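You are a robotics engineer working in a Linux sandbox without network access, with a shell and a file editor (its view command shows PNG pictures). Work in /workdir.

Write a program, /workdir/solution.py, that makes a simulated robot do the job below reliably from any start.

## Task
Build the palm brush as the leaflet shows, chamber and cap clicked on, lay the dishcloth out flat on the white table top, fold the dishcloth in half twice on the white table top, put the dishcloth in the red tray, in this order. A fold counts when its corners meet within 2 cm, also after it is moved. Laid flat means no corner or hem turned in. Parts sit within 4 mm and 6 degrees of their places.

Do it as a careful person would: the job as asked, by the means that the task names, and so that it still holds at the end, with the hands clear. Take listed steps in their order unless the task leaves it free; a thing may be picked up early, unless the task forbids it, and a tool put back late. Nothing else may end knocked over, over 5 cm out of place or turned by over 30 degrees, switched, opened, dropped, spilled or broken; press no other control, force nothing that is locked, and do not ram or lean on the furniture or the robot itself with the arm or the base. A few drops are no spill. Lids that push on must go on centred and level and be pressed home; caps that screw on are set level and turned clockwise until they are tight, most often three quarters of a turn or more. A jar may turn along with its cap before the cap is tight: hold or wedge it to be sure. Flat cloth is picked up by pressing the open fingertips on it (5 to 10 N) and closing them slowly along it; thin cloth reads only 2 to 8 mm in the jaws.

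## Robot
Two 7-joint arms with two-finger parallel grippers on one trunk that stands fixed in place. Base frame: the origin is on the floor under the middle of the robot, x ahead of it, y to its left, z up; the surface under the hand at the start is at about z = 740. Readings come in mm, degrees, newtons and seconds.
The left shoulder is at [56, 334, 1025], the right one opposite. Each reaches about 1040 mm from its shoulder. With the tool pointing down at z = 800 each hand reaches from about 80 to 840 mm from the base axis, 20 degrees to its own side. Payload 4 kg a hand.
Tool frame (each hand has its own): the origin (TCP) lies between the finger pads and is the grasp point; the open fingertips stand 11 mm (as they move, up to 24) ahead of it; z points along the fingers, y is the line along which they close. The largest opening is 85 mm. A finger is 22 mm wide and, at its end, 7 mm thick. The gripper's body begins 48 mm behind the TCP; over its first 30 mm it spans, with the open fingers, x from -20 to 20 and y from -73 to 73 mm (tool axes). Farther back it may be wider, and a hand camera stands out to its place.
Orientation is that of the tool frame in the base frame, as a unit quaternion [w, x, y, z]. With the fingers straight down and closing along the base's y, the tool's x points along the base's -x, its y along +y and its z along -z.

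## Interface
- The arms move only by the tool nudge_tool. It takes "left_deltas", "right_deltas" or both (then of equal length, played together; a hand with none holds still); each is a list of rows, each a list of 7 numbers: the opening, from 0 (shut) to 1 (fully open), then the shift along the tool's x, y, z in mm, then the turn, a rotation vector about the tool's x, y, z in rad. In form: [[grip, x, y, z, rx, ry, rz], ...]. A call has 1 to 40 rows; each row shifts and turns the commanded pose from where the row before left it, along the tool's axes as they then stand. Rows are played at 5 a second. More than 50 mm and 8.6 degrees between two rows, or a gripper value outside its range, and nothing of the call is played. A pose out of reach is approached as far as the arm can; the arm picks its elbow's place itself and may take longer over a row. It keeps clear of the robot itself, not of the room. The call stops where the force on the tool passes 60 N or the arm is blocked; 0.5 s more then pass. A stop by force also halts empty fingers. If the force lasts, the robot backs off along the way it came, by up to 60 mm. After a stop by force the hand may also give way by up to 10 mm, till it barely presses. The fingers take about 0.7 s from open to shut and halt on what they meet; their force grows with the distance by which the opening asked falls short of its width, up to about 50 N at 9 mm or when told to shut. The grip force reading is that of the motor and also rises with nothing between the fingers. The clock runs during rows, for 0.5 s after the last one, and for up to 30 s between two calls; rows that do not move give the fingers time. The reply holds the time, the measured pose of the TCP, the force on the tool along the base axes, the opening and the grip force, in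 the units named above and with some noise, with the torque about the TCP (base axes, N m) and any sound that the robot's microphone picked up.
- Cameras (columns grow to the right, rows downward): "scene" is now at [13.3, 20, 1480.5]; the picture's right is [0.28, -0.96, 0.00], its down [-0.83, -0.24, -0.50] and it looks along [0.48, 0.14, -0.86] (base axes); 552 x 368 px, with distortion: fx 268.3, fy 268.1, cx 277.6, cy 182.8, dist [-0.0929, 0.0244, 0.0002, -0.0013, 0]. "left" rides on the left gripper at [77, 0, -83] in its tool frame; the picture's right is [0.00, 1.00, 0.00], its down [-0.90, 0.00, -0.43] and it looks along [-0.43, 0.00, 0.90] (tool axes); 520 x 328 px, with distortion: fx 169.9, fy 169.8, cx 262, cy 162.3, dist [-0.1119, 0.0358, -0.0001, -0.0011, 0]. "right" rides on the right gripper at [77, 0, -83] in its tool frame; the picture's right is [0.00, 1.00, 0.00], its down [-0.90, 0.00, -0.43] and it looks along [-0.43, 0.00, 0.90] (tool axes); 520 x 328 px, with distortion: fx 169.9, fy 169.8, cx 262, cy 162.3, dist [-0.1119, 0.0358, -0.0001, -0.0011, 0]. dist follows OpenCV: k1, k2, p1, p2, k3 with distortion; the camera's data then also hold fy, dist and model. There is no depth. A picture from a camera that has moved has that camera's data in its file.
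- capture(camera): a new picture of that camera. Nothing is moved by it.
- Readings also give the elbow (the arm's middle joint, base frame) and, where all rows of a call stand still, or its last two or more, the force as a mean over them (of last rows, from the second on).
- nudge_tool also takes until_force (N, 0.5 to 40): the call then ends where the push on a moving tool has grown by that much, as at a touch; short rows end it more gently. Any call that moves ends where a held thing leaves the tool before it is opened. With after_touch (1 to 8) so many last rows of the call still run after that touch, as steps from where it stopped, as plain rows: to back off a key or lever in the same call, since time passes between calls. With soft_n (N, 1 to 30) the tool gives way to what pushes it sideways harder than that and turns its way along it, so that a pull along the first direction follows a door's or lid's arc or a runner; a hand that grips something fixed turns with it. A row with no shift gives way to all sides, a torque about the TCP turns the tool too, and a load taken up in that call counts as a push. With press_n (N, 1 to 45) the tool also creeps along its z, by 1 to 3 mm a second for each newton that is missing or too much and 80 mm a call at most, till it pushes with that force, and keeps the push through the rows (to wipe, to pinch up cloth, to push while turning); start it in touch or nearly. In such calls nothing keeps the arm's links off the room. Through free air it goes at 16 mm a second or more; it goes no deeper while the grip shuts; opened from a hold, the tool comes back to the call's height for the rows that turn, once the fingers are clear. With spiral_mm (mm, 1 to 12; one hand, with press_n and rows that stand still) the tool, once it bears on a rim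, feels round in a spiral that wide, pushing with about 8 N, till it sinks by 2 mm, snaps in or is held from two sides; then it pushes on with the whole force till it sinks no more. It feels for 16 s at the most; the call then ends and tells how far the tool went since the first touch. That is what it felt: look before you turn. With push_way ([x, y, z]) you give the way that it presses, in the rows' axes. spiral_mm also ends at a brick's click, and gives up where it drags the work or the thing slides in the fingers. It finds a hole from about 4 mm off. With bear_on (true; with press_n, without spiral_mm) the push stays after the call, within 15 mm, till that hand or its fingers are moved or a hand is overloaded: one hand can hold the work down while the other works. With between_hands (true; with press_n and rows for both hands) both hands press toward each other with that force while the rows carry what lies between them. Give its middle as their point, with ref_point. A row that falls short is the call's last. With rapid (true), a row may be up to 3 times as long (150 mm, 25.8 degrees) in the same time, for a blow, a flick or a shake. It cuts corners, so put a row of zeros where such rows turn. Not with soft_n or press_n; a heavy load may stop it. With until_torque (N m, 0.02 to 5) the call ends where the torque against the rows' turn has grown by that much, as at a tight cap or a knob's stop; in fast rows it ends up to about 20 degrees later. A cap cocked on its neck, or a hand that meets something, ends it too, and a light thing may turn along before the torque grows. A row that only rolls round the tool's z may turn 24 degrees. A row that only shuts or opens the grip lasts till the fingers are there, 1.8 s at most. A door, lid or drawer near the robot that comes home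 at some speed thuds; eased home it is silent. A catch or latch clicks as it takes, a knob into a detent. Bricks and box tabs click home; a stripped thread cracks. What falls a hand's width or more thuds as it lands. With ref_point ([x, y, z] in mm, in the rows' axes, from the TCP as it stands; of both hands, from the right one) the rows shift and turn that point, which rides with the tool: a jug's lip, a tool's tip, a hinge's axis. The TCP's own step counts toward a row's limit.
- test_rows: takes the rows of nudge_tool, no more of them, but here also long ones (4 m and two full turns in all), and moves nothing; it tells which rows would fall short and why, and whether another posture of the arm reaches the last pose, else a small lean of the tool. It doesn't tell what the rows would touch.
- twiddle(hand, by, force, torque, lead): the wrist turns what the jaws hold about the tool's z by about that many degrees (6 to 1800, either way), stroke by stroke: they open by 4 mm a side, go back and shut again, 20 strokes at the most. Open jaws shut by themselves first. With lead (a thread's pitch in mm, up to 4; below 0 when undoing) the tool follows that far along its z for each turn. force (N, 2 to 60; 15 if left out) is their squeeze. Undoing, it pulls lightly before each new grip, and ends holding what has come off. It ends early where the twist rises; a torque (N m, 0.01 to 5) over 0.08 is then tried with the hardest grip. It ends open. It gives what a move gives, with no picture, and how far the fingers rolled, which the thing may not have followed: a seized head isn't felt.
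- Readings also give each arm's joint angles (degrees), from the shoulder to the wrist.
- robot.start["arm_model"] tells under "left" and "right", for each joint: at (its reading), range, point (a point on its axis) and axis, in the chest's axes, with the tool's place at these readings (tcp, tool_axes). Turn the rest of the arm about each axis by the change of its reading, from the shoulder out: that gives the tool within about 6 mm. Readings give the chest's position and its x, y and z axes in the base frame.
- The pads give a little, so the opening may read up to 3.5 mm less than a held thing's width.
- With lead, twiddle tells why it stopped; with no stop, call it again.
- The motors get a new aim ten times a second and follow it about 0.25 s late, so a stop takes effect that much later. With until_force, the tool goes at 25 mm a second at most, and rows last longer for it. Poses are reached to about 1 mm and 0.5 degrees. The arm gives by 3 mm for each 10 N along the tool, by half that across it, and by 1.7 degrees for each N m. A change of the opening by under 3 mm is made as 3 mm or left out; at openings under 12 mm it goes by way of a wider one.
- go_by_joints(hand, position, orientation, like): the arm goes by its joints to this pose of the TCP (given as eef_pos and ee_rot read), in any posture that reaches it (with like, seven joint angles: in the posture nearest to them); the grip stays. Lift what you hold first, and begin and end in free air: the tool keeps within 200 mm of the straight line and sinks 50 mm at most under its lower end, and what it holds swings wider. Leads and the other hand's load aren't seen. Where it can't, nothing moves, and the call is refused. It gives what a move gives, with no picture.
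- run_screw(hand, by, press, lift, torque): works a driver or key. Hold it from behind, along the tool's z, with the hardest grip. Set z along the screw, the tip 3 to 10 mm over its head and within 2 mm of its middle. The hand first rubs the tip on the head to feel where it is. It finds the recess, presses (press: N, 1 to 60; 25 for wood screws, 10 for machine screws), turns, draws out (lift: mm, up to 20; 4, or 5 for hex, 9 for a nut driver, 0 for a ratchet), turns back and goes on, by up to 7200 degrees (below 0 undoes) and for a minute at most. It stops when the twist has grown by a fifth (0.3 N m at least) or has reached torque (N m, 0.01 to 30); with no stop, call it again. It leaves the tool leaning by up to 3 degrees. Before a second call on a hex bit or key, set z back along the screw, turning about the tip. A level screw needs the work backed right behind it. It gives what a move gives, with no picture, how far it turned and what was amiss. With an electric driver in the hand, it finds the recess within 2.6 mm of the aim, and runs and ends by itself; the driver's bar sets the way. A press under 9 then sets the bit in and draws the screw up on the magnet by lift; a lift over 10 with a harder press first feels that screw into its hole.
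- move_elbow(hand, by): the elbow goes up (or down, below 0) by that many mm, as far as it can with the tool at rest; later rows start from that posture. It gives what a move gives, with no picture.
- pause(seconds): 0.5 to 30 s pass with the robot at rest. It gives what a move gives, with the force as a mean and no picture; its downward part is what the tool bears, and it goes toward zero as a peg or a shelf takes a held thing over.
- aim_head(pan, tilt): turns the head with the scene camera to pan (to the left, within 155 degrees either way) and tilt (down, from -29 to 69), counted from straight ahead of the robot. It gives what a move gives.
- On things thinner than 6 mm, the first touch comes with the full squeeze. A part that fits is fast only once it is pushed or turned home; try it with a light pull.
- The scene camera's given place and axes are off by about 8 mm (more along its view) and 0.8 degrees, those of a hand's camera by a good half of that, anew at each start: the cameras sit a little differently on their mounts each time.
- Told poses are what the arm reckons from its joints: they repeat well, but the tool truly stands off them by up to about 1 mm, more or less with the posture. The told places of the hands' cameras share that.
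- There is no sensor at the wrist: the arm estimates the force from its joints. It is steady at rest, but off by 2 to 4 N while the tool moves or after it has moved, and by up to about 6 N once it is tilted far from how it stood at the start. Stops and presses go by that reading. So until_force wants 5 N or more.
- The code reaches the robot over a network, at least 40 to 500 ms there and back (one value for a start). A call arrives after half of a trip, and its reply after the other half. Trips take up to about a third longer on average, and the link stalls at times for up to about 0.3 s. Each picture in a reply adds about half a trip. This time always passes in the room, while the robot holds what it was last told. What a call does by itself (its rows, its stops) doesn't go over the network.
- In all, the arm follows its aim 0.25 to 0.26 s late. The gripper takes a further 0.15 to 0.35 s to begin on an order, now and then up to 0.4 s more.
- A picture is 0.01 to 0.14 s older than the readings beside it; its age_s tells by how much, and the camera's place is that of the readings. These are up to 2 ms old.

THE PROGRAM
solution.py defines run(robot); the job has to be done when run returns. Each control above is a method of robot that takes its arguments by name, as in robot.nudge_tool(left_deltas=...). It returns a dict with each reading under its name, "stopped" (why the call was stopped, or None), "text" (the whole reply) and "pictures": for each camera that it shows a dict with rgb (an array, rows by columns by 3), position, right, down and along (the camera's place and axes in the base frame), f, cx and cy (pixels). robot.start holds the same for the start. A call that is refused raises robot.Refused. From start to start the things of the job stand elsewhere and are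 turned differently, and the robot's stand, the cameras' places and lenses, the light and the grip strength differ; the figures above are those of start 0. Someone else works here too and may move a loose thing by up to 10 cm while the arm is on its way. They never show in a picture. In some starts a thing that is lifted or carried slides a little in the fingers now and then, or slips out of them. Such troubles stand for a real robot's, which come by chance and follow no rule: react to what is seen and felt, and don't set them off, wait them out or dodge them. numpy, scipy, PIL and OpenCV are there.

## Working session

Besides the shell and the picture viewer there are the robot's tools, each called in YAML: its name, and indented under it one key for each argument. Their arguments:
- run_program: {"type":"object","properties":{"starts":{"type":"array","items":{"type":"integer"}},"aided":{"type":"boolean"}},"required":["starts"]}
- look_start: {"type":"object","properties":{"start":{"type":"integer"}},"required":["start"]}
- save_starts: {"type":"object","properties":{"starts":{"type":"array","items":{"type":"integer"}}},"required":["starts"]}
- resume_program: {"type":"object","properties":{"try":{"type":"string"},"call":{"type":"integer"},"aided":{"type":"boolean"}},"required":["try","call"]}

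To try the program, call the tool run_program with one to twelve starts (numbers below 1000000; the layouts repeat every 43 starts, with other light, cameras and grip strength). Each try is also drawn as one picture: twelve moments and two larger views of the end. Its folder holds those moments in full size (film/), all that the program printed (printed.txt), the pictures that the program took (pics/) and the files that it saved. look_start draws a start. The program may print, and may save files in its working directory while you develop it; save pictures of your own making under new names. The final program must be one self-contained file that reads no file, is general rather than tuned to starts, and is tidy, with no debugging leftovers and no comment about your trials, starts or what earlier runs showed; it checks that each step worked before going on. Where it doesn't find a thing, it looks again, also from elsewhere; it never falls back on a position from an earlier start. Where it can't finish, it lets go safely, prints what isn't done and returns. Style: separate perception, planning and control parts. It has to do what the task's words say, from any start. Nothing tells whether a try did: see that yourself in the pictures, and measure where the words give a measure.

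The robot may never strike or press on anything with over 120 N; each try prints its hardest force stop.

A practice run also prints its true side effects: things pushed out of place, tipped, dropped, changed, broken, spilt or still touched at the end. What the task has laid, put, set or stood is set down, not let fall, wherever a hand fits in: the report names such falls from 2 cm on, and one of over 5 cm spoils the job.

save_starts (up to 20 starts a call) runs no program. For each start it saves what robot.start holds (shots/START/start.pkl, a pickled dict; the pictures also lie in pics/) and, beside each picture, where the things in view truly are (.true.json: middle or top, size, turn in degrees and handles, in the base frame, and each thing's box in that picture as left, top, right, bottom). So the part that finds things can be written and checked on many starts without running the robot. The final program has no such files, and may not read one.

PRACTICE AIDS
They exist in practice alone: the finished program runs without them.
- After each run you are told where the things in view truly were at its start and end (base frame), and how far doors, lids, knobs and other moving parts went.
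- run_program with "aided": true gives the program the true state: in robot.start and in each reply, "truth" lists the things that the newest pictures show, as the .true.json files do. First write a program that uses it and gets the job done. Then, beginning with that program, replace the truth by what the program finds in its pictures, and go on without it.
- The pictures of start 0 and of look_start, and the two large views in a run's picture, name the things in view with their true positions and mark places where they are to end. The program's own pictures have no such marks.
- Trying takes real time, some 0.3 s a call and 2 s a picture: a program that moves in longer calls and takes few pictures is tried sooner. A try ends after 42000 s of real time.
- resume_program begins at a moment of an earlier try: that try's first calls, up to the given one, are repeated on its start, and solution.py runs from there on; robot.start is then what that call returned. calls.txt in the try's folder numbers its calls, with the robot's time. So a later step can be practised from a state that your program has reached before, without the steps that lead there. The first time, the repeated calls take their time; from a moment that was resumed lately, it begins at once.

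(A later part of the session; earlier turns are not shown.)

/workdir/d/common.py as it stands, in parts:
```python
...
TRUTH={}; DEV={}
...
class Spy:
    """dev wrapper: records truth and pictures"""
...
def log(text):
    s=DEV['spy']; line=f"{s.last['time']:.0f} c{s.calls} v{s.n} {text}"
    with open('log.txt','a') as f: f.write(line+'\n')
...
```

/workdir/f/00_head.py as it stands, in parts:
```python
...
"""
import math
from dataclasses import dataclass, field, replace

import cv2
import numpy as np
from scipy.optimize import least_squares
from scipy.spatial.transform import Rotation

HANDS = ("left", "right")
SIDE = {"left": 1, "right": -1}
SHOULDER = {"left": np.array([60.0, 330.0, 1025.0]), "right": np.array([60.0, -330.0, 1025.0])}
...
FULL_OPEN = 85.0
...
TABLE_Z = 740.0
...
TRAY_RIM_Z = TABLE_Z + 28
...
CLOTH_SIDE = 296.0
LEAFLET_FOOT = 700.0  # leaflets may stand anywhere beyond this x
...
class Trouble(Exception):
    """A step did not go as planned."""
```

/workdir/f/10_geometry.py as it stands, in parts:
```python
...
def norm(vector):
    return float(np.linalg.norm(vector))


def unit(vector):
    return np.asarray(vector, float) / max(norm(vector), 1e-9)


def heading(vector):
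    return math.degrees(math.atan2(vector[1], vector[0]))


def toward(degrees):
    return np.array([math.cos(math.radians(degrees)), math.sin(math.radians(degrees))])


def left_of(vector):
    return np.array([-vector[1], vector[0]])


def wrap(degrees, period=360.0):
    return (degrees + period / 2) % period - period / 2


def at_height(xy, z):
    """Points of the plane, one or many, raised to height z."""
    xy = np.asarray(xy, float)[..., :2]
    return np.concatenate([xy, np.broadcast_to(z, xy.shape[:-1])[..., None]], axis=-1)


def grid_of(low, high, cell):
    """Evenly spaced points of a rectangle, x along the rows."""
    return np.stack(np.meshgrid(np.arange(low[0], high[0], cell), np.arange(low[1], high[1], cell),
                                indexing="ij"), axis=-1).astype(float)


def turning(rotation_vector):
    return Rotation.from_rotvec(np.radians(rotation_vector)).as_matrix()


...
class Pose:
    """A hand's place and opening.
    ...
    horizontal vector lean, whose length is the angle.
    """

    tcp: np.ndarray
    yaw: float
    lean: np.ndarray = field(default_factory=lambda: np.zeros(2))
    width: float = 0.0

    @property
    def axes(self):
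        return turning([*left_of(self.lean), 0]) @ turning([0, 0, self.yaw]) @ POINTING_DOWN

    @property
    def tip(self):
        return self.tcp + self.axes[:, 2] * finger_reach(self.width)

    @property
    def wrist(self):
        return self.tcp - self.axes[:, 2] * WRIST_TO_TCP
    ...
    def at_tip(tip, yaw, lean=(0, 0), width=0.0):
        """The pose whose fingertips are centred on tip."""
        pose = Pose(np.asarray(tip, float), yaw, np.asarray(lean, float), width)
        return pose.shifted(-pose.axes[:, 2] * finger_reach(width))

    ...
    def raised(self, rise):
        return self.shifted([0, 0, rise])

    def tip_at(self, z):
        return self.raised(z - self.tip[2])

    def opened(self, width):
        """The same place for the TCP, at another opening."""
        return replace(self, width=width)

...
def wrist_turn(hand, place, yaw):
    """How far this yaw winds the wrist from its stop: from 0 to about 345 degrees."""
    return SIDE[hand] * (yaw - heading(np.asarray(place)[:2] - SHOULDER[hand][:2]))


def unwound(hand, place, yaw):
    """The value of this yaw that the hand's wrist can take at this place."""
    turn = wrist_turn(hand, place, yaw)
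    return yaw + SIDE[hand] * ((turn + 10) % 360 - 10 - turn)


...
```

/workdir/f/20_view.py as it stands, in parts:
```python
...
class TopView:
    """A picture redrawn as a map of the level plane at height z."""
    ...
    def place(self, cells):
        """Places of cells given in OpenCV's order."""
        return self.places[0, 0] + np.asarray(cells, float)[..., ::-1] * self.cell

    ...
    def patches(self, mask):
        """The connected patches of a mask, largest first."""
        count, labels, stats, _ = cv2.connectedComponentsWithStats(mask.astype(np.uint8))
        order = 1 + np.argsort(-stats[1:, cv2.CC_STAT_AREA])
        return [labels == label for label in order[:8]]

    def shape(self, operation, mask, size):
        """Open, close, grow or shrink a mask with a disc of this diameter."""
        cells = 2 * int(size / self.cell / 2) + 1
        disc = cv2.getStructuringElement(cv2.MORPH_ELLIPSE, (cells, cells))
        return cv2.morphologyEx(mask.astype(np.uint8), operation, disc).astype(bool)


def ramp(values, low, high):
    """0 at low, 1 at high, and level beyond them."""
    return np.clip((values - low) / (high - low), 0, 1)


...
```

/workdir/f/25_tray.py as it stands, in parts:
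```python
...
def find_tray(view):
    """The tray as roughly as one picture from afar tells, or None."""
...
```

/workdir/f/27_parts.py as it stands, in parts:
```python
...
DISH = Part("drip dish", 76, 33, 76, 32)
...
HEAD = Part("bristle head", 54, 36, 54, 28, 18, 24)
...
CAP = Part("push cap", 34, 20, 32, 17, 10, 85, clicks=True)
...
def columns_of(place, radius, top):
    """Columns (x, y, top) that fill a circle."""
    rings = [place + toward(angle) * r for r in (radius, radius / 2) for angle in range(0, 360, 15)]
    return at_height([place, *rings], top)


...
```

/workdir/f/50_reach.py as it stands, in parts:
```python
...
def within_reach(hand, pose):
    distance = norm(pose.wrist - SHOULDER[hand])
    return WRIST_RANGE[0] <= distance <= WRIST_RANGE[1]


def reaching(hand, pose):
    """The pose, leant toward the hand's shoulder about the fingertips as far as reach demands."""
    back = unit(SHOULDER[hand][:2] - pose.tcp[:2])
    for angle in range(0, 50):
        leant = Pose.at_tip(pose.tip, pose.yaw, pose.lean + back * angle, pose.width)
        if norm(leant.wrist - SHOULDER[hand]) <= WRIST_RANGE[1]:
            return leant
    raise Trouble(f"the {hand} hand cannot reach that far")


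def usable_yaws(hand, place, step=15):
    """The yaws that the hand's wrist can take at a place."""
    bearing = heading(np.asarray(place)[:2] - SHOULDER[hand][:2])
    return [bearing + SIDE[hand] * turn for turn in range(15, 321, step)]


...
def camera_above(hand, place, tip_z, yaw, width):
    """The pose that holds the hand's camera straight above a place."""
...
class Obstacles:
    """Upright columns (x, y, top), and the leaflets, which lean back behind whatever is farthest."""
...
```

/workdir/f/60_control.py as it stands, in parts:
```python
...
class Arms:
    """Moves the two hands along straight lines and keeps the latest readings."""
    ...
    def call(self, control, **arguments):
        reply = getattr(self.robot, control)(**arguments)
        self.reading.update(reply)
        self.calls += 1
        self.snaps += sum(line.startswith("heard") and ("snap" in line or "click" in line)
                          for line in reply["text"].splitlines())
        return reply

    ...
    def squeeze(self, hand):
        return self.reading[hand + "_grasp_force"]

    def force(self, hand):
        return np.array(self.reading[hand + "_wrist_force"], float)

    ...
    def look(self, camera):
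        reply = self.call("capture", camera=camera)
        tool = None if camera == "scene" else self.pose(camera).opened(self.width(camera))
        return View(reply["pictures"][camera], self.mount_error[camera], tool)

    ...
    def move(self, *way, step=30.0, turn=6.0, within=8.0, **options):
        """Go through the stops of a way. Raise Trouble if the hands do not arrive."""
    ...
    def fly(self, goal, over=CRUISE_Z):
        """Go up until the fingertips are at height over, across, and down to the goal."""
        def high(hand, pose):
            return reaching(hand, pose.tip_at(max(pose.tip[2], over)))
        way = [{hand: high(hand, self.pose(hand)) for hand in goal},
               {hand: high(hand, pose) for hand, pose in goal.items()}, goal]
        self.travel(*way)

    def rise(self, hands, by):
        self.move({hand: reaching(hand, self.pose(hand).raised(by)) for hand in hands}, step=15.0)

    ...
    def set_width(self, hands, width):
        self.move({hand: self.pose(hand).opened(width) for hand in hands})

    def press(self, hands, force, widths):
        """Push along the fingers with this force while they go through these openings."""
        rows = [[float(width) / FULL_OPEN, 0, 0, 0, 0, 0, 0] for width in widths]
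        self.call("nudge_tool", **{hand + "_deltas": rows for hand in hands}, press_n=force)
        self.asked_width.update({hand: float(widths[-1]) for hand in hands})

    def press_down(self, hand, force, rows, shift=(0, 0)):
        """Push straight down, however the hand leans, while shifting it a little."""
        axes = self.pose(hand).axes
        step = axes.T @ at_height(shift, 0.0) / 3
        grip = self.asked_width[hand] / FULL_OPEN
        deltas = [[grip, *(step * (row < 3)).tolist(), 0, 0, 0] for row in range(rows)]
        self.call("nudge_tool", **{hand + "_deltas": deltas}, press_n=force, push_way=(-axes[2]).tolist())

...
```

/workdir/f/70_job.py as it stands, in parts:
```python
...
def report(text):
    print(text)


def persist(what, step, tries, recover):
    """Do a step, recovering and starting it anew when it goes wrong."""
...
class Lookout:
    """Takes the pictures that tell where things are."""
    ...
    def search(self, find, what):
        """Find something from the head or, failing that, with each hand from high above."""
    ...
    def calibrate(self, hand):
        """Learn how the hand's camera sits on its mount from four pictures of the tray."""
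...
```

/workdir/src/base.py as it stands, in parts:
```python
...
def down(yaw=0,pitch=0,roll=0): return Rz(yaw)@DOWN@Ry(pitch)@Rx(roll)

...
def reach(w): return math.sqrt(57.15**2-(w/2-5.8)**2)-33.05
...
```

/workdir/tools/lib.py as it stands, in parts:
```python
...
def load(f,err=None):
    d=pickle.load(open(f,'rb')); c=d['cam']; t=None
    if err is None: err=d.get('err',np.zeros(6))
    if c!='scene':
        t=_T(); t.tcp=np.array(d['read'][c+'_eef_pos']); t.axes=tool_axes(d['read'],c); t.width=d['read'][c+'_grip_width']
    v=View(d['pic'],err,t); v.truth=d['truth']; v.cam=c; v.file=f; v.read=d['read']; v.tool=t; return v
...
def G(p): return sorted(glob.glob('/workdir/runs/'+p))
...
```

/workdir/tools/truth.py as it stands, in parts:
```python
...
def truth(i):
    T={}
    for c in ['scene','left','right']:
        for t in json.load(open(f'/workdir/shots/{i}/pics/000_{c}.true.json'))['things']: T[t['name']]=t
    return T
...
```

View /workdir/v/a.png

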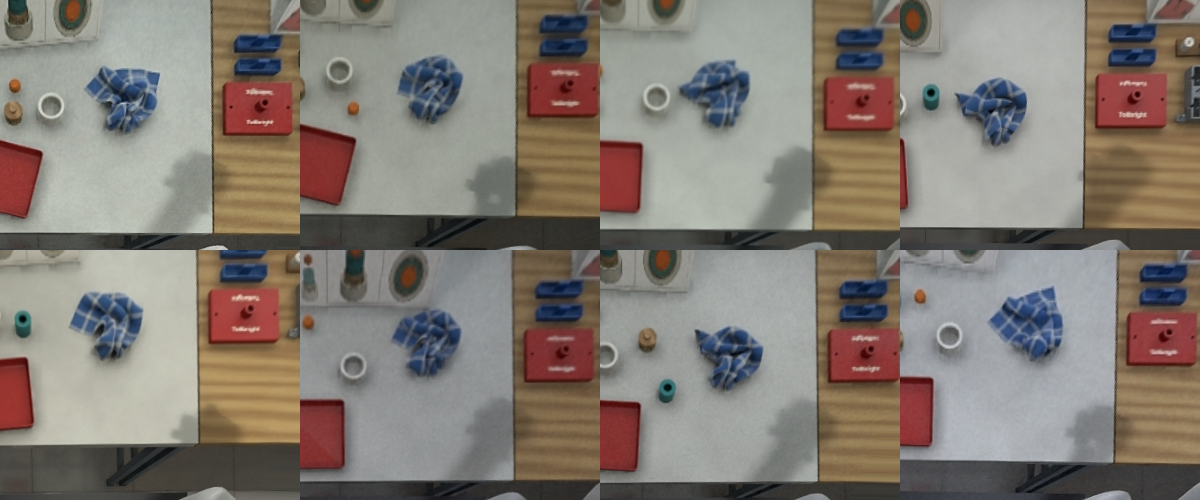

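```bash
cd /workdir && cat > f/30_cloth.py <<'E'
@dataclass(frozen=True)
class Table:
    """The two edges of the white table top that lie near the work."""

    front: float
    right: float


def find_table(view):
    top = TopView(view, TABLE_Z, (120, -780), (640, 0), 3.0)
    white = top.shape(cv2.MORPH_OPEN, (np.hypot(top.red, top.blue) < 0.17) & (top.light > -0.75), 15)
    for patch in top.patches(white & top.seen)[:1]:
        x, y = np.moveaxis(np.where(patch[..., None], top.places, np.inf), -1, 0)
        fronts, rights = x.min(axis=0)[patch.any(axis=0)], y.min(axis=1)[patch.any(axis=1)]
        return Table(float(np.percentile(fronts, 25)), float(np.percentile(rights, 35)))
    return None


@dataclass(frozen=True)
class Corner:
    """A point of the cloth's outline that sticks out."""

    place: np.ndarray
    outward: np.ndarray
    sharpness: float  # 1 for a clean square corner, 0 for a straight or round stretch


class Cloth:
    """The cloth's outline on the table, from one or more pictures."""

    def __init__(self, outline, whole):
        self.outline = outline  # anticlockwise, a point each millimetre
        self.whole = whole  # whether all of it was in view
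        moments = cv2.moments(outline.astype(np.float32))
        self.area = moments["m00"]
        self.centre = np.array([moments["m10"], moments["m01"]]) / self.area

    def stretch_of(self, index, first, last):
        return self.outline[np.arange(index + first, index + last) % len(self.outline)]

    def corner_at(self, index):
        """The outline's point with this index, moved to where its two edges meet if it is a corner."""
        point = self.outline[index]
        middles, ways, wobble = [], [], 0.0
        for edge in (self.stretch_of(index, -42, -7), self.stretch_of(index, 8, 43)):
            middle = edge.mean(axis=0)
            way = np.linalg.svd(edge - middle)[2][0]
            middles.append(middle)
            ways.append(way * np.sign(way @ (point - middle)))
            wobble = max(wobble, float(np.abs((edge - middle) @ left_of(way)).max()))
        turn = wrap(heading(-ways[1]) - heading(ways[0]))
        outward = -left_of(toward(heading(ways[0]) + turn / 2))
        if not 50 < turn < 150:
            return Corner(point, outward, 0.0)
        meeting = middles[0] + ways[0] * np.linalg.solve(np.array([ways[0], -ways[1]]).T, middles[1] - middles[0])[0]
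        cut = norm(meeting - point)
        sharpness = float(ramp(turn, 50, 80) * ramp(cut, 14, 5) * ramp(wobble, 8, 2))
        return Corner(point + (meeting - point) * min(1.0, 4 / max(cut, 0.1)), outward, sharpness)

    def corner_toward(self, direction, bonus=0.0):
        """The corner that lies farthest this way; a sharp one counts as bonus mm farther."""
        reaches = [self.outline @ toward(direction + off) for off in (range(-60, 61, 10) if bonus else [0])]
        corners = [self.corner_at(int(reach.argmax())) for reach in reaches]
        return max(corners, key=lambda corner: corner.place @ toward(direction) + bonus * corner.sharpness)

    def corners(self, line):
        """The four corners of a rectangular cloth, anticlockwise from the one ahead and left of line."""
        angle = line + wrap(cv2.minAreaRect(self.outline.astype(np.float32))[2] - line, 90)
        return [self.corner_toward(angle + 45 + 90 * k) for k in range(4)]

    def distance_from(self, other):
        """How far this outline typically lies from another, where it was in view."""
        return float(np.percentile(cKDTree(other.outline).query(self.outline)[0], 40))


def find_cloth(views, table, cell=1.5):
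    """The cloth in these pictures, or None."""
    tops = [TopView(view, TABLE_Z + 1, (table.front - 20, table.right - 20), (880, 360), cell) for view in views]
    top, seen = tops[0], np.any([top.seen for top in tops], axis=0)
    blue = np.min([np.where(top.seen, np.minimum(top.blue - top.red, 3 * top.blue), 9) for top in tops], axis=0) * seen
    for patch in top.patches(top.shape(cv2.MORPH_CLOSE, blue > 0.42, 18))[:1]:
        if patch.sum() * cell ** 2 < 3000:
            break
        pale = top.shape(cv2.MORPH_DILATE, patch, 24) & (cv2.GaussianBlur(blue, (0, 0), 1.0) > 0.08)
        patch |= top.shape(cv2.MORPH_ERODE, top.shape(cv2.MORPH_CLOSE, pale | patch, 6), 4)
        contours = cv2.findContours(patch.astype(np.uint8), cv2.RETR_EXTERNAL, cv2.CHAIN_APPROX_NONE)[0]
        points = top.place(max(contours, key=len)[:, 0])
        points = gaussian_filter1d(points, 1.5, axis=0, mode="wrap")
        if cv2.contourArea(points.astype(np.float32), oriented=True) < 0:
            points = points[::-1]
        run = np.cumsum(np.linalg.norm(points - np.roll(points, 1, axis=0), axis=1))
        outline = np.stack([np.interp(np.arange(run[-1]), run, column, period=run[-1]) for column in points.T], axis=1)
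        return Cloth(outline, not (top.shape(cv2.MORPH_DILATE, patch, 8) & ~seen).any())
    return None
E
cat > f/54_clothplan.py <<'E'
class Bench:
    """The free part of the white table and what stands around it."""

    def __init__(self, table, tray, brush):
        self.table, self.tray = table, tray
        rim = np.vstack([np.linspace(a, b, 30) for a, b in zip(tray.corners, np.roll(tray.corners, 1, axis=0))])
        beside = grid_of((420, table.right - 105), (800, table.right - 24), 20.0).reshape(-1, 2)
        self.columns = np.vstack([at_height(rim, TRAY_RIM_Z), at_height(beside, TABLE_Z + 70),
                                  columns_of(brush, DISH.diameter / 2, TABLE_Z + DISH.height),
                                  columns_of(brush, HEAD.diameter / 2, TABLE_Z + CAP.seat_height + CAP.height)])
        self._nearest = cKDTree(self.columns[:, :2])

    def room(self, points):
        """The least distance from any of these points to an edge of the free table."""
        x, y = points.T
        edges = np.minimum.reduce([x - self.table.front, y - self.table.right, LEAFLET_FOOT + 10 - x])
        return float(np.minimum(edges, self._nearest.query(points)[0]).min())

    def clearance(self, poses):
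        """The least distance from the hands to their surroundings and to each other."""
        gaps = [Obstacles(self.columns, pose.tip[:2]).clearance(pose) for pose in poses.values()]
        if len(poses) == 2:
            (here, radii), (there, others) = map(hand_spheres, poses.values())
            gaps.append((np.linalg.norm(here[:, None] - there, axis=-1) - radii[:, None] - others).min())
        return float(min(gaps))


@dataclass(frozen=True)
class Hold:
    """How the hands carry the cloth between them; line is the heading from the right hand to the left."""

    span: float
    turns: tuple  # each hand's yaw, less the line
    way: int = 1  # the cloth is laid down toward line + 90 * way
    splay: tuple = (0.0, 0.0)  # each wrist's lean away from the other hand

    def forward(self, line):
        return toward(line + 90 * self.way)

    def poses(self, middle, z, line, lean=0.0, width=0.0):
        """Both hands about a middle, their wrists leaning forward, more or less as reach demands."""
        poses = {}
        for hand, turn, splay in zip(HANDS, self.turns, self.splay):
            out = toward(line) * SIDE[hand]
            pose = Pose.at_tip(at_height(middle + out * self.span / 2, z), line + turn,
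                               out * splay + self.forward(line) * lean, width)
            poses[hand] = reaching(hand, pose, self.forward(line) if lean else None)
        return poses


WIDE_HOLD = Hold(CLOTH_SIDE - 24, (0, -180))  # cameras toward each other
CLOSE_HOLD = Hold(110, (180, -360), splay=(4, 0))  # cameras outward


@dataclass(frozen=True)
class Stroke:
    """The way of the fingertips as they lay the cloth down and leave it.

    Its stops are (mm ahead of where they let go, height, forward lean).
    """

    down: tuple
    opening: float
    away: tuple
    covers: tuple  # the laid cloth's extent: behind, ahead and across
    home: tuple  # where its middle lies best for the next step
    lines: tuple


SPREADING = Stroke(((-305, 315, 0), (-292, 290, 0), (-150, 145, 0), (-25, 20, 0), (0, 6, 0)), 35,
                   ((0, 40, 0),), (283, 13, 296), (492, -220), (90,))
FIRST_FOLD = Stroke(((-180, 155, 5), (-150, 132, 8), (-25, 32, 18), (0, 9, 25)), 26,
                    ((20, 22, 25), (20, 70, 10)), (128, 20, 296), (430, -220), (5,))
SECOND_FOLD = Stroke(((-175, 140, 40), (-140, 113, 45), (-25, 34, 48), (0, 15, 48)), 20,
                     ((30, 35, 45), (30, 60, 30)), (128, 23, 155), (560, -230), (88, 75, 62))
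INTO_TRAY = Stroke(((-160, 170, 0), (-135, 122, 0), (-25, 34, 8), (0, 11, 12)), 28,
                   ((12, 30, 12), (16, 60, 5)), (128, 23, 155), (), ())


@dataclass(frozen=True)
class Lay:
    """A stroke placed on the table."""

    hold: Hold
    stroke: Stroke
    centre: np.ndarray  # of the laid cloth
    line: float
    floor: float = TABLE_Z

    @property
    def end(self):
        return self.centre + self.hold.forward(self.line) * (self.stroke.covers[0] - self.stroke.covers[1]) / 2

    def stops(self, stops, width=0.0):
        return [self.hold.poses(self.end + self.hold.forward(self.line) * ahead, self.floor + height,
                                self.line, lean, width) for ahead, height, lean in stops]

    def footprint(self):
        behind, ahead, across = self.stroke.covers
        shares = grid_of((-0.5, -0.5), (0.51, 0.51), 0.1).reshape(-1, 2)
        return self.centre + shares * [behind + ahead, across] @ [self.hold.forward(self.line), toward(self.line)]

    def ease(self, bench):
        """The hands' least clearance on the way, less a charge for leaning more than planned."""
        stroke = self.stroke
        try:
            stops = self.stops([stroke.down[0]]) + self.stops([stroke.down[-1], stroke.away[0]], stroke.opening)
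        except Trouble:
            return -100.0
        strain = max(abs(norm(pose.lean) - stroke.down[-1][2]) for pose in stops[1].values())
        return min(12.0, *(bench.clearance(stop) for stop in stops)) - 0.3 * strain * (stroke is not SPREADING)


def plan_lay(hold, stroke, bench):
    """The best place on the table for a stroke."""
    lays = [Lay(hold, stroke, np.array(stroke.home) + shift, line) for line in stroke.lines
            for shift in grid_of((-45, -210), (76, 1), 15.0).reshape(-1, 2)]
    ranked = sorted(((1.5 * min(bench.room(lay.footprint()), 32) - 0.08 * norm(lay.centre - stroke.home)
                      - 0.3 * abs(lay.centre[0] - stroke.home[0]) * (stroke is SPREADING)
                      - 0.1 * abs(lay.line - stroke.lines[0]), lay) for lay in lays), key=lambda pair: -pair[0])
    best = -math.inf, None
    for merit, lay in ranked:
        if merit + 2 * 12 > best[0]:
            best = max(best, (merit + 2 * lay.ease(bench), lay), key=lambda pair: pair[0])
    return best[1]


def corner_pinches(hand, corner, inset=36.0, width=46.0):
    """The poses that close along a corner's diagonal, with the outer finger on the bare table."""
    out, poses = corner.outward, []
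    middle = corner.place - out * (inset - width / 2)
    for yaw in (heading(out) + 90, heading(out) - 90):
        pose = Pose.at_tip(at_height(middle, TABLE_Z + 8), unwound(hand, middle, yaw), out * 2.2, width)
        if 8 < wrist_turn(hand, middle, pose.yaw) < 335:
            try:
                pitch = reaching(hand, pose, left_of(out)).lean - pose.lean
            except Trouble:
                continue
            tip = pose.tip + at_height(-unit(pitch) * min(6.0, norm(pitch)), 0.2 * norm(pitch))
            poses.append(Pose.at_tip(tip, pose.yaw, pose.lean + pitch, width))
    return poses


def plan_spreading(cloth, way, bench):
    """Pinches at the two corners on one side of the cloth, and the lay that follows; None if there is no room."""
    plans = []
    diagonals = [90 + 90 * way - 45 * way * SIDE[hand] for hand in HANDS]
    corners = [cloth.corner_toward(diagonal, bonus=45) for diagonal in diagonals]
    span = norm(corners[0].place - corners[1].place) - 26
    for pair in itertools.product(*map(corner_pinches, HANDS, corners)):
        yaws = [pose.yaw + wrap(diagonal - heading(corner.outward))
                for pose, corner, diagonal in zip(pair, corners, diagonals)]
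        hold = Hold(min(max(span, 190.0), 250.0), tuple(yaw - 90 for yaw in yaws), way)
        turns = [wrist_turn(hand, pose.tcp, pose.yaw) for x in (330, 660)
                 for hand, pose in hold.poses(np.array([x, cloth.centre[1]]), 900, 90).items()]
        pinches = dict(zip(HANDS, pair))
        gap = min(bench.clearance(pinches), bench.clearance(hold.poses(cloth.centre, 1000, 90)))
        if gap > 6 and all(5 < turn < 338 for turn in turns) and max(norm(pose.lean) for pose in pair) < 32:
            winding = sum(abs(abs(yaw) - 90) for yaw in yaws)
            plans.append((min(gap, 20) - 0.02 * winding, pinches, hold))
    if not plans:
        return None
    _, pinches, hold = max(plans, key=lambda plan: plan[0])
    return pinches, hold, sum(corner.sharpness for corner in corners)


def survey_poses(centre, z):
    """Both hands above the cloth, each camera taking in one half of it."""
    return {hand: camera_above(hand, centre + [0, SIDE[hand] * 68], z, SIDE[hand] * 90, 0.0) for hand in HANDS}
E
python - <<'E'
s=open('f/50_reach.py').read()
a=s.index('def reaching'); b=s.index('def usable_yaws')
s=s[:a]+'''def reaching(hand, pose, along=None):
    """The pose, leant about the fingertips as little as reach demands.

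    It leans either way along the given line, or else along the line to the hand's shoulder.
    """
    along = unit(SHOULDER[hand][:2] - pose.tcp[:2]) if along is None else along
    tip = pose.tip
    for angle in sorted(range(-60, 61), key=abs):
        leant = Pose.at_tip(tip, pose.yaw, pose.lean + along * angle, pose.width)
        if within_reach(hand, leant) and norm(leant.lean) < 62:
            return leant
    raise Trouble(f"the {hand} hand cannot reach there")


'''+s[b:]
open('f/50_reach.py','w').write(s)
s=open('f/00_head.py').read()
s=s.replace("import math\n","import itertools\nimport math\n").replace("from scipy.optimize import least_squares\n","from scipy.ndimage import gaussian_filter1d\nfrom scipy.optimize import least_squares\nfrom scipy.spatial import cKDTree\n")
open('f/00_head.py','w').write(s)
s=open('f/10_geometry.py').read()
s=s.replace("import cached","").replace('''    @property
    def axes(self):
        return turning''','''    @cached_property
    def axes(self):
        return turning''')
s=s.replace('''    return Rotation.from_rotvec(np.radians(rotation_vector)).as_matrix()''','''    return cv2.Rodrigues(np.radians(np.asarray(rotation_vector, float)))[0]''')
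open('f/10_geometry.py','w').write(s)
s=open('f/00_head.py').read()
s=s.replace("from dataclasses import dataclass, field, replace\n","from dataclasses import dataclass, field, replace\nfrom functools import cached_property\n")
open('f/00_head.py','w').write(s)
E
cat > f/62_fingers.py <<'E'
class ClothHands:
    """What the fingers can do with cloth."""

    def __init__(self, arms):
        self.arms = arms

    def gather(self, poses, force, until):
        """Press the open fingertips on the cloth and draw them together along it."""
        arms, width = self.arms, max(pose.width for pose in poses.values())
        arms.move(poses, step=12.0, within=25.0)
        arms.press(poses, force, [width] * 4 + [*np.arange(width - 7, until + 3.2, -7), until])

    def shut(self, hands):
        """Shut the fingers, anew where they stalled with little force."""
        arms = self.arms
        arms.set_width(hands, 0)
        for _ in range(2):
            weak = [hand for hand in hands if arms.squeeze(hand) < 25]
            if weak:
                arms.move({hand: arms.pose(hand).opened(arms.width(hand) + 3.2) for hand in weak})
                arms.set_width(weak, 0)

    def pinch(self, poses, force):
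        self.gather(poses, force, 5.0)
        self.shut(list(poses))

    def clamp(self, poses):
        """Close on a standing fold without pressing on the table."""
        arms, width = self.arms, max(pose.width for pose in poses.values())
        arms.move(poses, step=15.0)
        widths = [*np.arange(width - 8, 10, -8), 0, 0, 0, 0]
        arms.move(*[{hand: pose.spread(width) for hand, pose in poses.items()} for width in widths])

    def check(self, hands, thickness=0.7):
        for hand in hands:
            if self.arms.width(hand) < thickness:
                raise Trouble(f"the {hand} hand holds too little of the cloth")

    def tension(self, line):
        return float((self.arms.force("right") - self.arms.force("left"))[:2] @ toward(line)) / 2

    def stretch(self, lay):
        """Part the hands until the cloth between them is taut; return the lay with that span."""
        slack = self.tension(lay.line)
        while lay.hold.span < CLOTH_SIDE - 24:
            wider = replace(lay, hold=replace(lay.hold, span=min(lay.hold.span + 8, CLOTH_SIDE - 24)))
            self.arms.move(*wider.stops(lay.stroke.down[:1]))
            report(f"   span {wider.hold.span:.0f} tension {self.tension(lay.line) - slack:.1f}")
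            if self.tension(lay.line) - slack > 3.5:
                break
            lay = wider
        return lay

    def lay_down(self, lay):
        arms, stroke = self.arms, lay.stroke
        arms.move(*lay.stops(stroke.down), step=16.0)
        self.check(HANDS)
        arms.set_width(HANDS, stroke.opening)
        arms.move(*lay.stops(stroke.away, stroke.opening), step=12.0)

    def iron(self, poses, outward):
        """Press the crease out of pinched corners, then stroke them outward."""
        arms = self.arms

        def at(inset, z):
            return {hand: Pose.at_tip(at_height(pose.tip[:2] - outward[hand] * inset, TABLE_Z + z + 0.2 * norm(pose.lean)),
                                      pose.yaw, pose.lean) for hand, pose in poses.items()}
        arms.move(at(0, 40))
        arms.move(at(0, 6), step=8.0, within=12.0)
        arms.press(poses, 15, [0] * 10)
        arms.move(at(0, 25), at(22, 25), at(22, 5), step=10.0)
        arms.press(poses, 5, [0, 0, 0, 8, 16, 24, 32, 40, 48], {hand: outward[hand] * 24 for hand in poses})
        arms.rise(poses, 40)

    def slide(self, hand, pose, shift):
        """Press on the cloth and slide all of it along the table."""
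        arms = self.arms
        arms.fly({hand: pose.tip_at(TABLE_Z + 75)})
        arms.move({hand: pose}, step=12.0, within=40.0)
        arms.press([hand], 5, [pose.width] * (3 + math.ceil(norm(shift) / 12)), {hand: shift})
        arms.move({hand: reaching(hand, arms.pose(hand).tip_at(TABLE_Z + 90))}, step=15.0)
E
python - <<'E'
s=open('/workdir/f/60_control.py').read()
a=s.index('    def press(self'); b=s.index('    def press_down')
s=s[:a]+'''    def press(self, hands, force, widths, shifts=None):
        """Push along the fingers with this force while they go through these openings.

        With shifts, each hand slides that far over the table from the fourth row on.
        """
        rows = {}
        for hand in hands:
            step = self.pose(hand).axes.T @ at_height(shifts[hand], 0.0) / (len(widths) - 3) if shifts else np.zeros(3)
            rows[hand + "_deltas"] = [[float(width) / FULL_OPEN, *(step * (row >= 3)).tolist(), 0, 0, 0]
                                      for row, width in enumerate(widths)]
        self.call("nudge_tool", **rows, press_n=force)
        self.asked_width.update({hand: float(widths[-1]) for hand in hands})

'''+s[b:]
open('/workdir/f/60_control.py','w').write(s)
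E
cat > f/74_cloth.py <<'E'
class ClothFolder:
    """Spreads the dishcloth, folds it twice and lays it in the tray."""

    def __init__(self, arms, lookout, brush):
        self.arms, self.lookout, self.hands = arms, lookout, ClothHands(arms)
        table = lookout.search(find_table, "table")
        self.bench = Bench(table, lookout.search(find_tray, "tray"), brush)
        self.expected = None  # where the cloth should be

    def locate(self):
        return self.lookout.search(lambda view: find_cloth([view], self.bench.table, 3.0), "dishcloth")

    def survey(self):
        """Look at the cloth with both hands' cameras."""
        centre = self.locate().centre if self.expected is None else self.expected
        self.expected = None
        for z in (872, 900, 950):
            self.arms.fly(survey_poses(centre, z), over=872)
            cloth = find_cloth([self.arms.look(hand) for hand in HANDS], self.bench.table)
            if cloth and cloth.whole:
                self.expected = cloth.centre
                return cloth
            centre = (cloth or self.locate()).centre
        raise Trouble("the cloth is not wholly in view")

    def slide(self, cloth, goal):
        pose = Pose.at_tip(at_height(cloth.centre, TABLE_Z + 14), -90, width=40.0)
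        self.hands.slide("right", reaching("right", pose), goal - cloth.centre)
        self.expected = goal

    def spread(self, cloth, way):
        """Take the cloth up by two corners, let it hang and lay it out."""
        arms, hands = self.arms, self.hands
        plan = plan_spreading(cloth, way, self.bench)
        if plan is None:
            raise Trouble("there is no room for the hands")
        pinches, hold, _ = plan
        lay = plan_lay(hold, SPREADING, self.bench)
        arms.fly({hand: pose.raised(50) for hand, pose in pinches.items()}, over=865)
        hands.pinch(pinches, 9)
        arms.move({hand: reaching(hand, pose.spread(0).raised(110)) for hand, pose in pinches.items()}, step=20.0)
        hands.check(HANDS)
        self.expected = lay.centre
        middle = (pinches["left"].tip + pinches["right"].tip)[:2] / 2
        arms.move(hold.poses((middle + lay.centre) / 2, 1040, lay.line), *lay.stops(SPREADING.down[:1]), step=30.0)
        lay = hands.stretch(lay)
        hands.lay_down(lay)
        outward = {hand: unit(lay.hold.forward(lay.line) + toward(lay.line) * SIDE[hand]) for hand in HANDS}
        hands.iron(lay.stops(SPREADING.down[-1:])[0], outward)
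E
cat > d/flat.py <<'E'
def cc(): return np.array(TRUTH['dishcloth']['own_corners'])
def show(tag):
    t=TRUTH['dishcloth']; c=cc()
    log(f"{tag} open {t['lies_open']} top {t['top_z']-740:.0f} {[[int(x) for x in k-[0,0,740]] for k in c]} sides {[int(norm(c[i]-c[i-1])) for i in range(4)]}")
def rel(tag):
    A=DEV['arms']; out=''
    for h in HANDS:
        p=A.pose(h); c=cc(); k=int(np.argmin(np.linalg.norm(c-p.tip,axis=1))); e=c[k]-p.tip
        out+=f" | {h[0]} c{k} {e.round().astype(int)} w{A.width(h)} f{A.squeeze(h):.0f} lean{norm(p.lean):.0f}"
    log(tag+out)
def after(cls,name,fn):
    f=getattr(cls,name)
    def g(*a,**k):
        r=f(*a,**k); fn(name); return r
    setattr(cls,name,g)
for n in('pinch','lay_down','iron'): after(ClothHands,n,rel)
def run(robot):
    robot=Spy(robot); A=Arms(robot); L=Lookout(A)
    for h in HANDS: persist('calibrate',lambda:L.calibrate(h),3,A.park)
    F=ClothFolder(A,L,L.locate(DISH,TABLE_Z)); log(str(F.bench.table))
    c=F.locate(); show('heap')
    goal=plan_lay(WIDE_HOLD,SPREADING,F.bench).centre; log(f'goal {goal}')
    F.slide(c,goal)
    for way in (-1,1,-1):
        c=F.survey(); show('survey')
        try: F.spread(c,way)
        except Trouble as t:
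            log(f'TROUBLE {t}'); A.set_width(HANDS,40)
    c=F.survey(); show('survey')
E
cat > /tmp/t6.py <<'E'
exec(open('/workdir/tools/lib.py').read())
import time
cal=pickle.load(open('v/cal.pkl','rb'))
for d in G('058_*'):
    v=load(sorted(glob.glob(d+'/*over*scene*'))[0]); t0=time.time()
    T=find_table(v); B=Bench(T,find_tray(v),np.array(v.truth['drip dish']['centre'][:2])); c=find_cloth([v],T,3.0)
    out=[]
    for hold,st in((WIDE_HOLD,SPREADING),(WIDE_HOLD,FIRST_FOLD),(CLOSE_HOLD,SECOND_FOLD)):
        l=plan_lay(hold,st,B); out.append((l.centre,l.line,round(B.room(l.footprint())),round(l.ease(B))))
    p=plan_spreading(c,-1,B)
    print(d[-7:],T,c.centre,c.whole,out,p and p[1:],round(time.time()-t0,1))
E
python /tmp/t6.py; ./mk flat
```

```text
start14 Table(front=198.0, right=-537.0) [ 609.85 -278.64] True [(array([ 492., -280.]), 90, 36, 12), (array([ 385., -250.]), 5, 33, 12), (array([ 545., -230.]), 62, 45, 12)] (Hold(span=208.67718380423662, turns=(45.0, -405.0), way=-1, splay=(0.0, 0.0)), 1.154225076136445) 0.3
start24 Table(front=252.0, right=-549.0) [ 637.28 -294.63] True [(array([ 492., -250.]), 90, 33, 12), (array([ 445., -220.]), 5, 39, 12), (array([ 560., -230.]), 62, 47, 12)] (Hold(span=190.0, turns=(45.0, -405.0), way=-1, splay=(0.0, 0.0)), 0.7208070094534453) 0.2
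_start4 Table(front=207.0, right=-540.0) [ 625.47 -259.55] True [(array([ 492., -310.]), 90, 46, 12), (array([ 400., -265.]), 5, 39, 12), (array([ 545., -230.]), 62, 35, 12)] (Hold(span=190.0688900797946, turns=(45.0, -405.0), way=-1, splay=(0.0, 0.0)), 0.8038943385193318) 0.3
_start5 Table(front=213.0, right=-453.0) [ 574.64 -190.85] True [(array([ 492., -220.]), 90, 70, 12), (array([ 430., -220.]), 5, 63, 12), (array([ 560., -230.]), 62, 47, 12)] (Hold(span=190.0, turns=(45.0, -225.0), way=-1, splay=(0.0, 0.0)), 0.37412072331564217) 0.1
_start6 Table(front=312.0, right=-495.0) [ 685.27 -227.81] True [(array([ 492., -220.]), 90, 32, 12), (array([ 505., -220.]), 5, 39, 12), (array([ 560., -230.]), 62, 47, 12)] None 0.2
_start7 Table(front=204.0, right=-543.0) [ 657.41 -285.65] True [(array([ 492., -280.]), 90, 33, 12), (array([ 460., -265.]), 5, 83, 12), (array([ 590., -230.]), 88, 42, 10)] (Hold(span=190.0, turns=(45.0, -225.0), way=-1, splay=(0.0, 0.0)), 0.9334538528495816) 0.4
_start8 Table(front=201.0, right=-552.0) [ 582.79 -294.36] True [(array([ 492., -220.]), 90, 48, 12), (array([ 430., -220.]), 5, 75, 12), (array([ 560., -230.]), 62, 47, 12)] (Hold(span=190.0, turns=(45.0, -225.0), way=-1, splay=(0.0, 0.0)), 0.5384171299613975) 0.2
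_start9 Table(front=261.0, right=-546.0) [ 679.86 -293.04] True [(array([ 492., -265.]), 90, 39, 12), (array([ 460., -250.]), 5, 45, 12), (array([ 560., -230.]), 62, 47, 12)] (Hold(span=204.05618379632463, turns=(45.0, -224.99999999999997), way=-1, splay=(0.0, 0.0)), 1.10598383551753) 0.2
```

run_program:
  starts: [16,29,25,36]
  aided: true

```text
start 16: the program ran to its end; ended at 243 s after 102 calls; force stops 0; side effects: none; picture: runs/063_start16/film.png
truly, at the start (base frame, mm): drip dish middle [572.0, 68.0, 756.0], turned -90.0 degrees; drain grid middle [645.0, 156.0, 748.0], turned 85.0 degrees; bristle head middle [679.0, 0.0, 758.0], turned 30.0 degrees; soap chamber middle [669.0, 234.0, 759.0], turned 22.0 degrees; push cap middle [504.0, -42.0, 750.0], turned -47.0 degrees; dishcloth middle [583.0, -246.0, 760.0], its own corners [[555.0, -193.0, 741.0], [529.0, -290.0, 741.0], [643.0, -319.0, 741.0], [662.0, -128.0, 741.0]], 34% lying open; white table top top [610.0, 200.0, 740.0], turned 90.0 degrees; set tray top [364.0, 125.0, 744.0], turned -86.0 degrees; sandal soap middle [455.0, 365.0, 749.0], turned -81.0 degrees; rose soap middle [370.0, 365.0, 749.0], turned -95.0 degrees; red tray middle [364.0, 125.0, 754.0], turned -86.0 degrees; sampler box right back ear middle [511.0, 464.0, 741.0], turned to 0.0 degrees (shut 90.0, open 0.0); sampler box right side middle [422.0, 464.0, 741.0], turned to -0.0 degrees (shut 90.0, open 0.0); sampler box right lid wing middle [598.0, 475.0, 741.0], turned to 0.0 degrees (shut 90.0, open 0.0); sampler box right front ear middle [332.0, 464.0, 741.0], turned to -0.0 degrees (shut 90.0, open 0.0); brush leaflet middle [871.0, 61.0, 873.0], turned -88.0 degrees
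truly, at the end (base frame, mm): drip dish middle [572.0, 68.0, 756.0], turned -90.0 degrees; drain grid middle [645.0, 156.0, 748.0], turned 85.0 degrees; bristle head middle [679.0, 0.0, 758.0], turned 30.0 degrees; soap chamber middle [669.0, 234.0, 759.0], turned 22.0 degrees; push cap middle [512.0, -36.0, 750.0], turned -20.0 degrees; dishcloth middle [551.0, -188.0, 742.0], its own corners [[430.0, -26.0, 741.0], [393.0, -314.0, 741.0], [684.0, -345.0, 743.0], [653.0, -61.0, 748.0]], 90% lying open; white table top top [610.0, 200.0, 740.0], turned 90.0 degrees; set tray top [364.0, 125.0, 744.0], turned -86.0 degrees; red tray middle [364.0, 125.0, 754.0], turned -86.0 degrees; sweeper cover middle [580.0, -630.0, 757.0], turned -90.0 degrees; dust pan middle [705.0, -630.0, 756.0], turned -90.0 degrees; brush leaflet middle [871.0, 61.0, 873.0], turned -88.0 degrees; dust pan middle [775.0, -630.0, 756.0], turned -90.0 degrees
truly, parts that move: sampler box right back ear turns from 90 (shut) to 0 (open) degrees: 0 at the start, 0 to 0 on the way, 0 at the end; sampler box right side turns from 90 (shut) to 0 (open) degrees: -0 at the start, -0 to -0 on the way, -0 at the end; sampler box right lid wing turns from 90 (shut) to 0 (open) degrees: 0 at the start, 0 to 0 on the way, 0 at the end; sampler box right front ear turns from 90 (shut) to 0 (open) degrees: -0 at the start, -0 to -0 on the way, -0 at the end; sampler box front wall turns from 90 (shut) to 0 (open) degrees: -0 at the start, -0 to -0 on the way, -0 at the end; sampler box left side turns from 90 (shut) to 0 (open) degrees: -0 at the start, -0 to -0 on the way, -0 at the end; sampler box wall top turns from 90 (shut) to 0 (open) degrees: -0 at the start, -0 to -0 on the way, -0 at the end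; sampler box left front ear turns from 90 (shut) to 0 (open) degrees: -0 at the start, -0 to -0 on the way, -0 at the end

start 29: the program ran to its end; ended at 176 s after 83 calls; force stops 0; side effects: none; picture: runs/063_start29/film.png
truly, at the start (base frame, mm): drip dish middle [519.0, 78.0, 756.0], turned -76.0 degrees; drain grid middle [657.0, 192.0, 748.0], turned 64.0 degrees; bristle head middle [525.0, 211.0, 758.0], turned -78.0 degrees; soap chamber middle [697.0, 296.0, 759.0], turned -105.0 degrees; push cap middle [663.0, 17.0, 750.0], turned 42.0 degrees; dishcloth middle [545.0, -290.0, 758.0], its own corners [[470.0, -266.0, 741.0], [529.0, -352.0, 741.0], [639.0, -289.0, 745.0], [550.0, -158.0, 741.0]], 29% lying open; white table top top [610.0, 150.0, 740.0], turned 90.0 degrees; set tray top [341.0, 113.0, 744.0], turned -96.0 degrees; sandal soap middle [455.0, 315.0, 749.0], turned -81.0 degrees; rose soap middle [370.0, 315.0, 749.0], turned -95.0 degrees; sampler box right side middle [422.0, 414.0, 741.0], turned to -0.0 degrees (shut 90.0, open 0.0); sampler box right back ear middle [511.0, 414.0, 741.0], turned to 0.0 degrees (shut 90.0, open 0.0); sampler box right front ear middle [332.0, 414.0, 741.0], turned to -0.0 degrees (shut 90.0, open 0.0); sampler box right lid wing middle [598.0, 425.0, 741.0], turned to 0.0 degrees (shut 90.0, open 0.0); red tray middle [341.0, 113.0, 754.0], turned -96.0 degrees; sampler box middle [422.0, 520.0, 741.0], turned -90.0 degrees
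truly, at the end (base frame, mm): drip dish middle [519.0, 78.0, 756.0], turned -76.0 degrees; drain grid middle [657.0, 192.0, 748.0], turned 64.0 degrees; bristle head middle [525.0, 211.0, 758.0], turned -78.0 degrees; soap chamber middle [697.0, 296.0, 759.0], turned -105.0 degrees; push cap middle [663.0, 17.0, 750.0], turned 42.0 degrees; dishcloth middle [517.0, -219.0, 741.0], its own corners [[375.0, -370.0, 741.0], [667.0, -357.0, 741.0], [660.0, -65.0, 741.0], [364.0, -79.0, 741.0]], 100% lying open; white table top top [610.0, 150.0, 740.0], turned 90.0 degrees; set tray top [341.0, 113.0, 744.0], turned -96.0 degrees; red tray middle [341.0, 113.0, 754.0], turned -96.0 degrees; sweeper cover middle [580.0, -680.0, 757.0], turned -90.0 degrees; brush leaflet middle [873.0, -41.0, 873.0], turned -85.0 degrees; dust pan middle [705.0, -680.0, 756.0], turned -90.0 degrees; sandal soap middle [455.0, 315.0, 749.0], turned -81.0 degrees; rose soap middle [370.0, 315.0, 749.0], turned -95.0 degrees; dust pan middle [775.0, -680.0, 756.0], turned -90.0 degrees
truly, parts that move: sampler box right side turns from 90 (shut) to 0 (open) degrees: -0 at the start, -0 to -0 on the way, -0 at the end; sampler box right back ear turns from 90 (shut) to 0 (open) degrees: 0 at the start, 0 to 0 on the way, 0 at the end; sampler box right front ear turns from 90 (shut) to 0 (open) degrees: -0 at the start, -0 to -0 on the way, -0 at the end; sampler box right lid wing turns from 90 (shut) to 0 (open) degrees: 0 at the start, 0 to 0 on the way, 0 at the end; sampler box left side turns from 90 (shut) to 0 (open) degrees: -0 at the start, -0 to -0 on the way, -0 at the end; sampler box left front ear turns from 90 (shut) to 0 (open) degrees: -0 at the start, -0 to -0 on the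 way, -0 at the end; sampler box front wall turns from 90 (shut) to 0 (open) degrees: -0 at the start, -0 to -0 on the way, -0 at the end; sampler box wall top turns from 90 (shut) to 0 (open) degrees: -0 at the start, -0 to -0 on the way, -0 at the end

start 25: the program ran to its end; ended at 216 s after 104 calls; force stops 0; side effects: none; picture: runs/063_start25/film.png
truly, at the start (base frame, mm): drip dish middle [630.0, 40.0, 756.0], turned -74.0 degrees; drain grid middle [651.0, 238.0, 748.0], turned -43.0 degrees; bristle head middle [504.0, 68.0, 758.0], turned -110.0 degrees; soap chamber middle [547.0, 168.0, 759.0], turned -127.0 degrees; push cap middle [491.0, -38.0, 750.0], turned 128.0 degrees; dishcloth middle [565.0, -282.0, 761.0], its own corners [[509.0, -242.0, 741.0], [536.0, -343.0, 746.0], [641.0, -319.0, 741.0], [569.0, -166.0, 741.0]], 28% lying open; white table top top [610.0, 150.0, 740.0], turned 90.0 degrees; set tray top [336.0, 57.0, 744.0], turned -86.0 degrees; sandal soap middle [455.0, 315.0, 749.0], turned -81.0 degrees; rose soap middle [370.0, 315.0, 749.0], turned -95.0 degrees; sampler box right back ear middle [511.0, 414.0, 741.0], turned to 0.0 degrees (shut 90.0, open 0.0); sampler box right side middle [422.0, 414.0, 741.0], turned to -0.0 degrees (shut 90.0, open 0.0); red tray middle [336.0, 57.0, 754.0], turned -86.0 degrees; sampler box right lid wing middle [598.0, 425.0, 741.0], turned to 0.0 degrees (shut 90.0, open 0.0); sampler box right front ear middle [332.0, 414.0, 741.0], turned to -0.0 degrees (shut 90.0, open 0.0); sampler box back wall middle [511.0, 520.0, 741.0], turned to -0.0 degrees (shut 90.0, open 0.0)
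truly, at the end (base frame, mm): drip dish middle [630.0, 40.0, 756.0], turned -74.0 degrees; drain grid middle [651.0, 238.0, 748.0], turned -43.0 degrees; bristle head middle [504.0, 68.0, 758.0], turned -110.0 degrees; soap chamber middle [547.0, 168.0, 759.0], turned -127.0 degrees; push cap middle [491.0, -38.0, 750.0], turned 128.0 degrees; dishcloth middle [514.0, -230.0, 741.0], its own corners [[364.0, -86.0, 741.0], [371.0, -374.0, 741.0], [666.0, -374.0, 745.0], [657.0, -81.0, 741.0]], 100% lying open; white table top top [610.0, 150.0, 740.0], turned 90.0 degrees; set tray top [336.0, 57.0, 744.0], turned -86.0 degrees; red tray middle [336.0, 57.0, 754.0], turned -86.0 degrees; brush leaflet middle [819.0, -117.0, 873.0], turned -97.0 degrees; sweeper cover middle [580.0, -680.0, 757.0], turned -90.0 degrees; dust pan middle [705.0, -680.0, 756.0], turned -90.0 degrees; sandal soap middle [455.0, 315.0, 749.0], turned -81.0 degrees; dust pan middle [775.0, -680.0, 756.0], turned -90.0 degrees; rose soap middle [370.0, 315.0, 749.0], turned -95.0 degrees
truly, parts that move: sampler box right back ear turns from 90 (shut) to 0 (open) degrees: 0 at the start, 0 to 0 on the way, 0 at the end; sampler box right side turns from 90 (shut) to 0 (open) degrees: -0 at the start, -0 to -0 on the way, -0 at the end; sampler box right lid wing turns from 90 (shut) to 0 (open) degrees: 0 at the start, 0 to 0 on the way, 0 at the end; sampler box right front ear turns from 90 (shut) to 0 (open) degrees: -0 at the start, -0 to -0 on the way, -0 at the end; sampler box back wall turns from 90 (shut) to 0 (open) degrees: -0 at the start, -0 to -0 on the way, -0 at the end; sampler box left side turns from 90 (shut) to 0 (open) degrees: -0 at the start, -0 to -0 on the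 way, -0 at the end; sampler box left front ear turns from 90 (shut) to 0 (open) degrees: -0 at the start, -0 to -0 on the way, -0 at the end; sampler box front wall turns from 90 (shut) to 0 (open) degrees: -0 at the start, -0 to -0 on the way, -0 at the end

start 36: the program ran to its end; ended at 162 s after 77 calls; force stops 0; side effects: none; picture: runs/063_start36/film.png
truly, at the start (base frame, mm): drip dish middle [550.0, -3.0, 756.0], turned -112.0 degrees; drain grid middle [558.0, 276.0, 748.0], turned 143.0 degrees; bristle head middle [702.0, -67.0, 758.0], turned -53.0 degrees; soap chamber middle [605.0, 177.0, 759.0], turned -60.0 degrees; push cap middle [722.0, 135.0, 750.0], turned -124.0 degrees; dishcloth middle [583.0, -299.0, 758.0], its own corners [[531.0, -246.0, 741.0], [541.0, -351.0, 741.0], [665.0, -371.0, 741.0], [682.0, -178.0, 741.0]], 39% lying open; white table top top [610.0, 150.0, 740.0], turned 90.0 degrees; set tray top [342.0, 11.0, 744.0], turned -92.0 degrees; sandal soap middle [455.0, 315.0, 749.0], turned -81.0 degrees; rose soap middle [370.0, 315.0, 749.0], turned -95.0 degrees; sampler box right back ear middle [511.0, 414.0, 741.0], turned to 0.0 degrees (shut 90.0, open 0.0); red tray middle [342.0, 11.0, 754.0], turned -92.0 degrees; sampler box right side middle [422.0, 414.0, 741.0], turned to -0.0 degrees (shut 90.0, open 0.0); sampler box right lid wing middle [598.0, 425.0, 741.0], turned to 0.0 degrees (shut 90.0, open 0.0); sampler box right front ear middle [332.0, 414.0, 741.0], turned to -0.0 degrees (shut 90.0, open 0.0); brush leaflet middle [885.0, -17.0, 873.0], turned -82.0 degrees
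truly, at the end (base frame, mm): drip dish middle [550.0, -3.0, 756.0], turned -112.0 degrees; drain grid middle [558.0, 276.0, 748.0], turned 143.0 degrees; bristle head middle [704.0, -65.0, 758.0], turned -53.0 degrees; soap chamber middle [605.0, 177.0, 759.0], turned -60.0 degrees; push cap middle [722.0, 135.0, 750.0], turned -124.0 degrees; dishcloth middle [522.0, -283.0, 741.0], its own corners [[368.0, -140.0, 741.0], [383.0, -434.0, 741.0], [673.0, -425.0, 746.0], [663.0, -138.0, 741.0]], 99% lying open; white table top top [610.0, 150.0, 740.0], turned 90.0 degrees; set tray top [342.0, 11.0, 744.0], turned -92.0 degrees; red tray middle [342.0, 11.0, 754.0], turned -92.0 degrees; sweeper cover middle [580.0, -680.0, 757.0], turned -90.0 degrees; dust pan middle [705.0, -680.0, 756.0], turned -90.0 degrees; brush leaflet middle [885.0, -17.0, 873.0], turned -82.0 degrees; dust pan middle [775.0, -680.0, 756.0], turned -90.0 degrees
truly, parts that move: sampler box right back ear turns from 90 (shut) to 0 (open) degrees: 0 at the start, 0 to 0 on the way, 0 at the end; sampler box right side turns from 90 (shut) to 0 (open) degrees: -0 at the start, -0 to -0 on the way, -0 at the end; sampler box right lid wing turns from 90 (shut) to 0 (open) degrees: 0 at the start, 0 to 0 on the way, 0 at the end; sampler box right front ear turns from 90 (shut) to 0 (open) degrees: -0 at the start, -0 to -0 on the way, -0 at the end; sampler box left side turns from 90 (shut) to 0 (open) degrees: -0 at the start, -0 to -0 on the way, -0 at the end; sampler box left front ear turns from 90 (shut) to 0 (open) degrees: -0 at the start, -0 to -0 on the way, -0 at the end; sampler box front wall turns from 90 (shut) to 0 (open) degrees: -0 at the start, -0 to -0 on the way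, -0 at the end; sampler box wall top turns from 90 (shut) to 0 (open) degrees: -0 at the start, -0 to -0 on the way, -0 at the end
```

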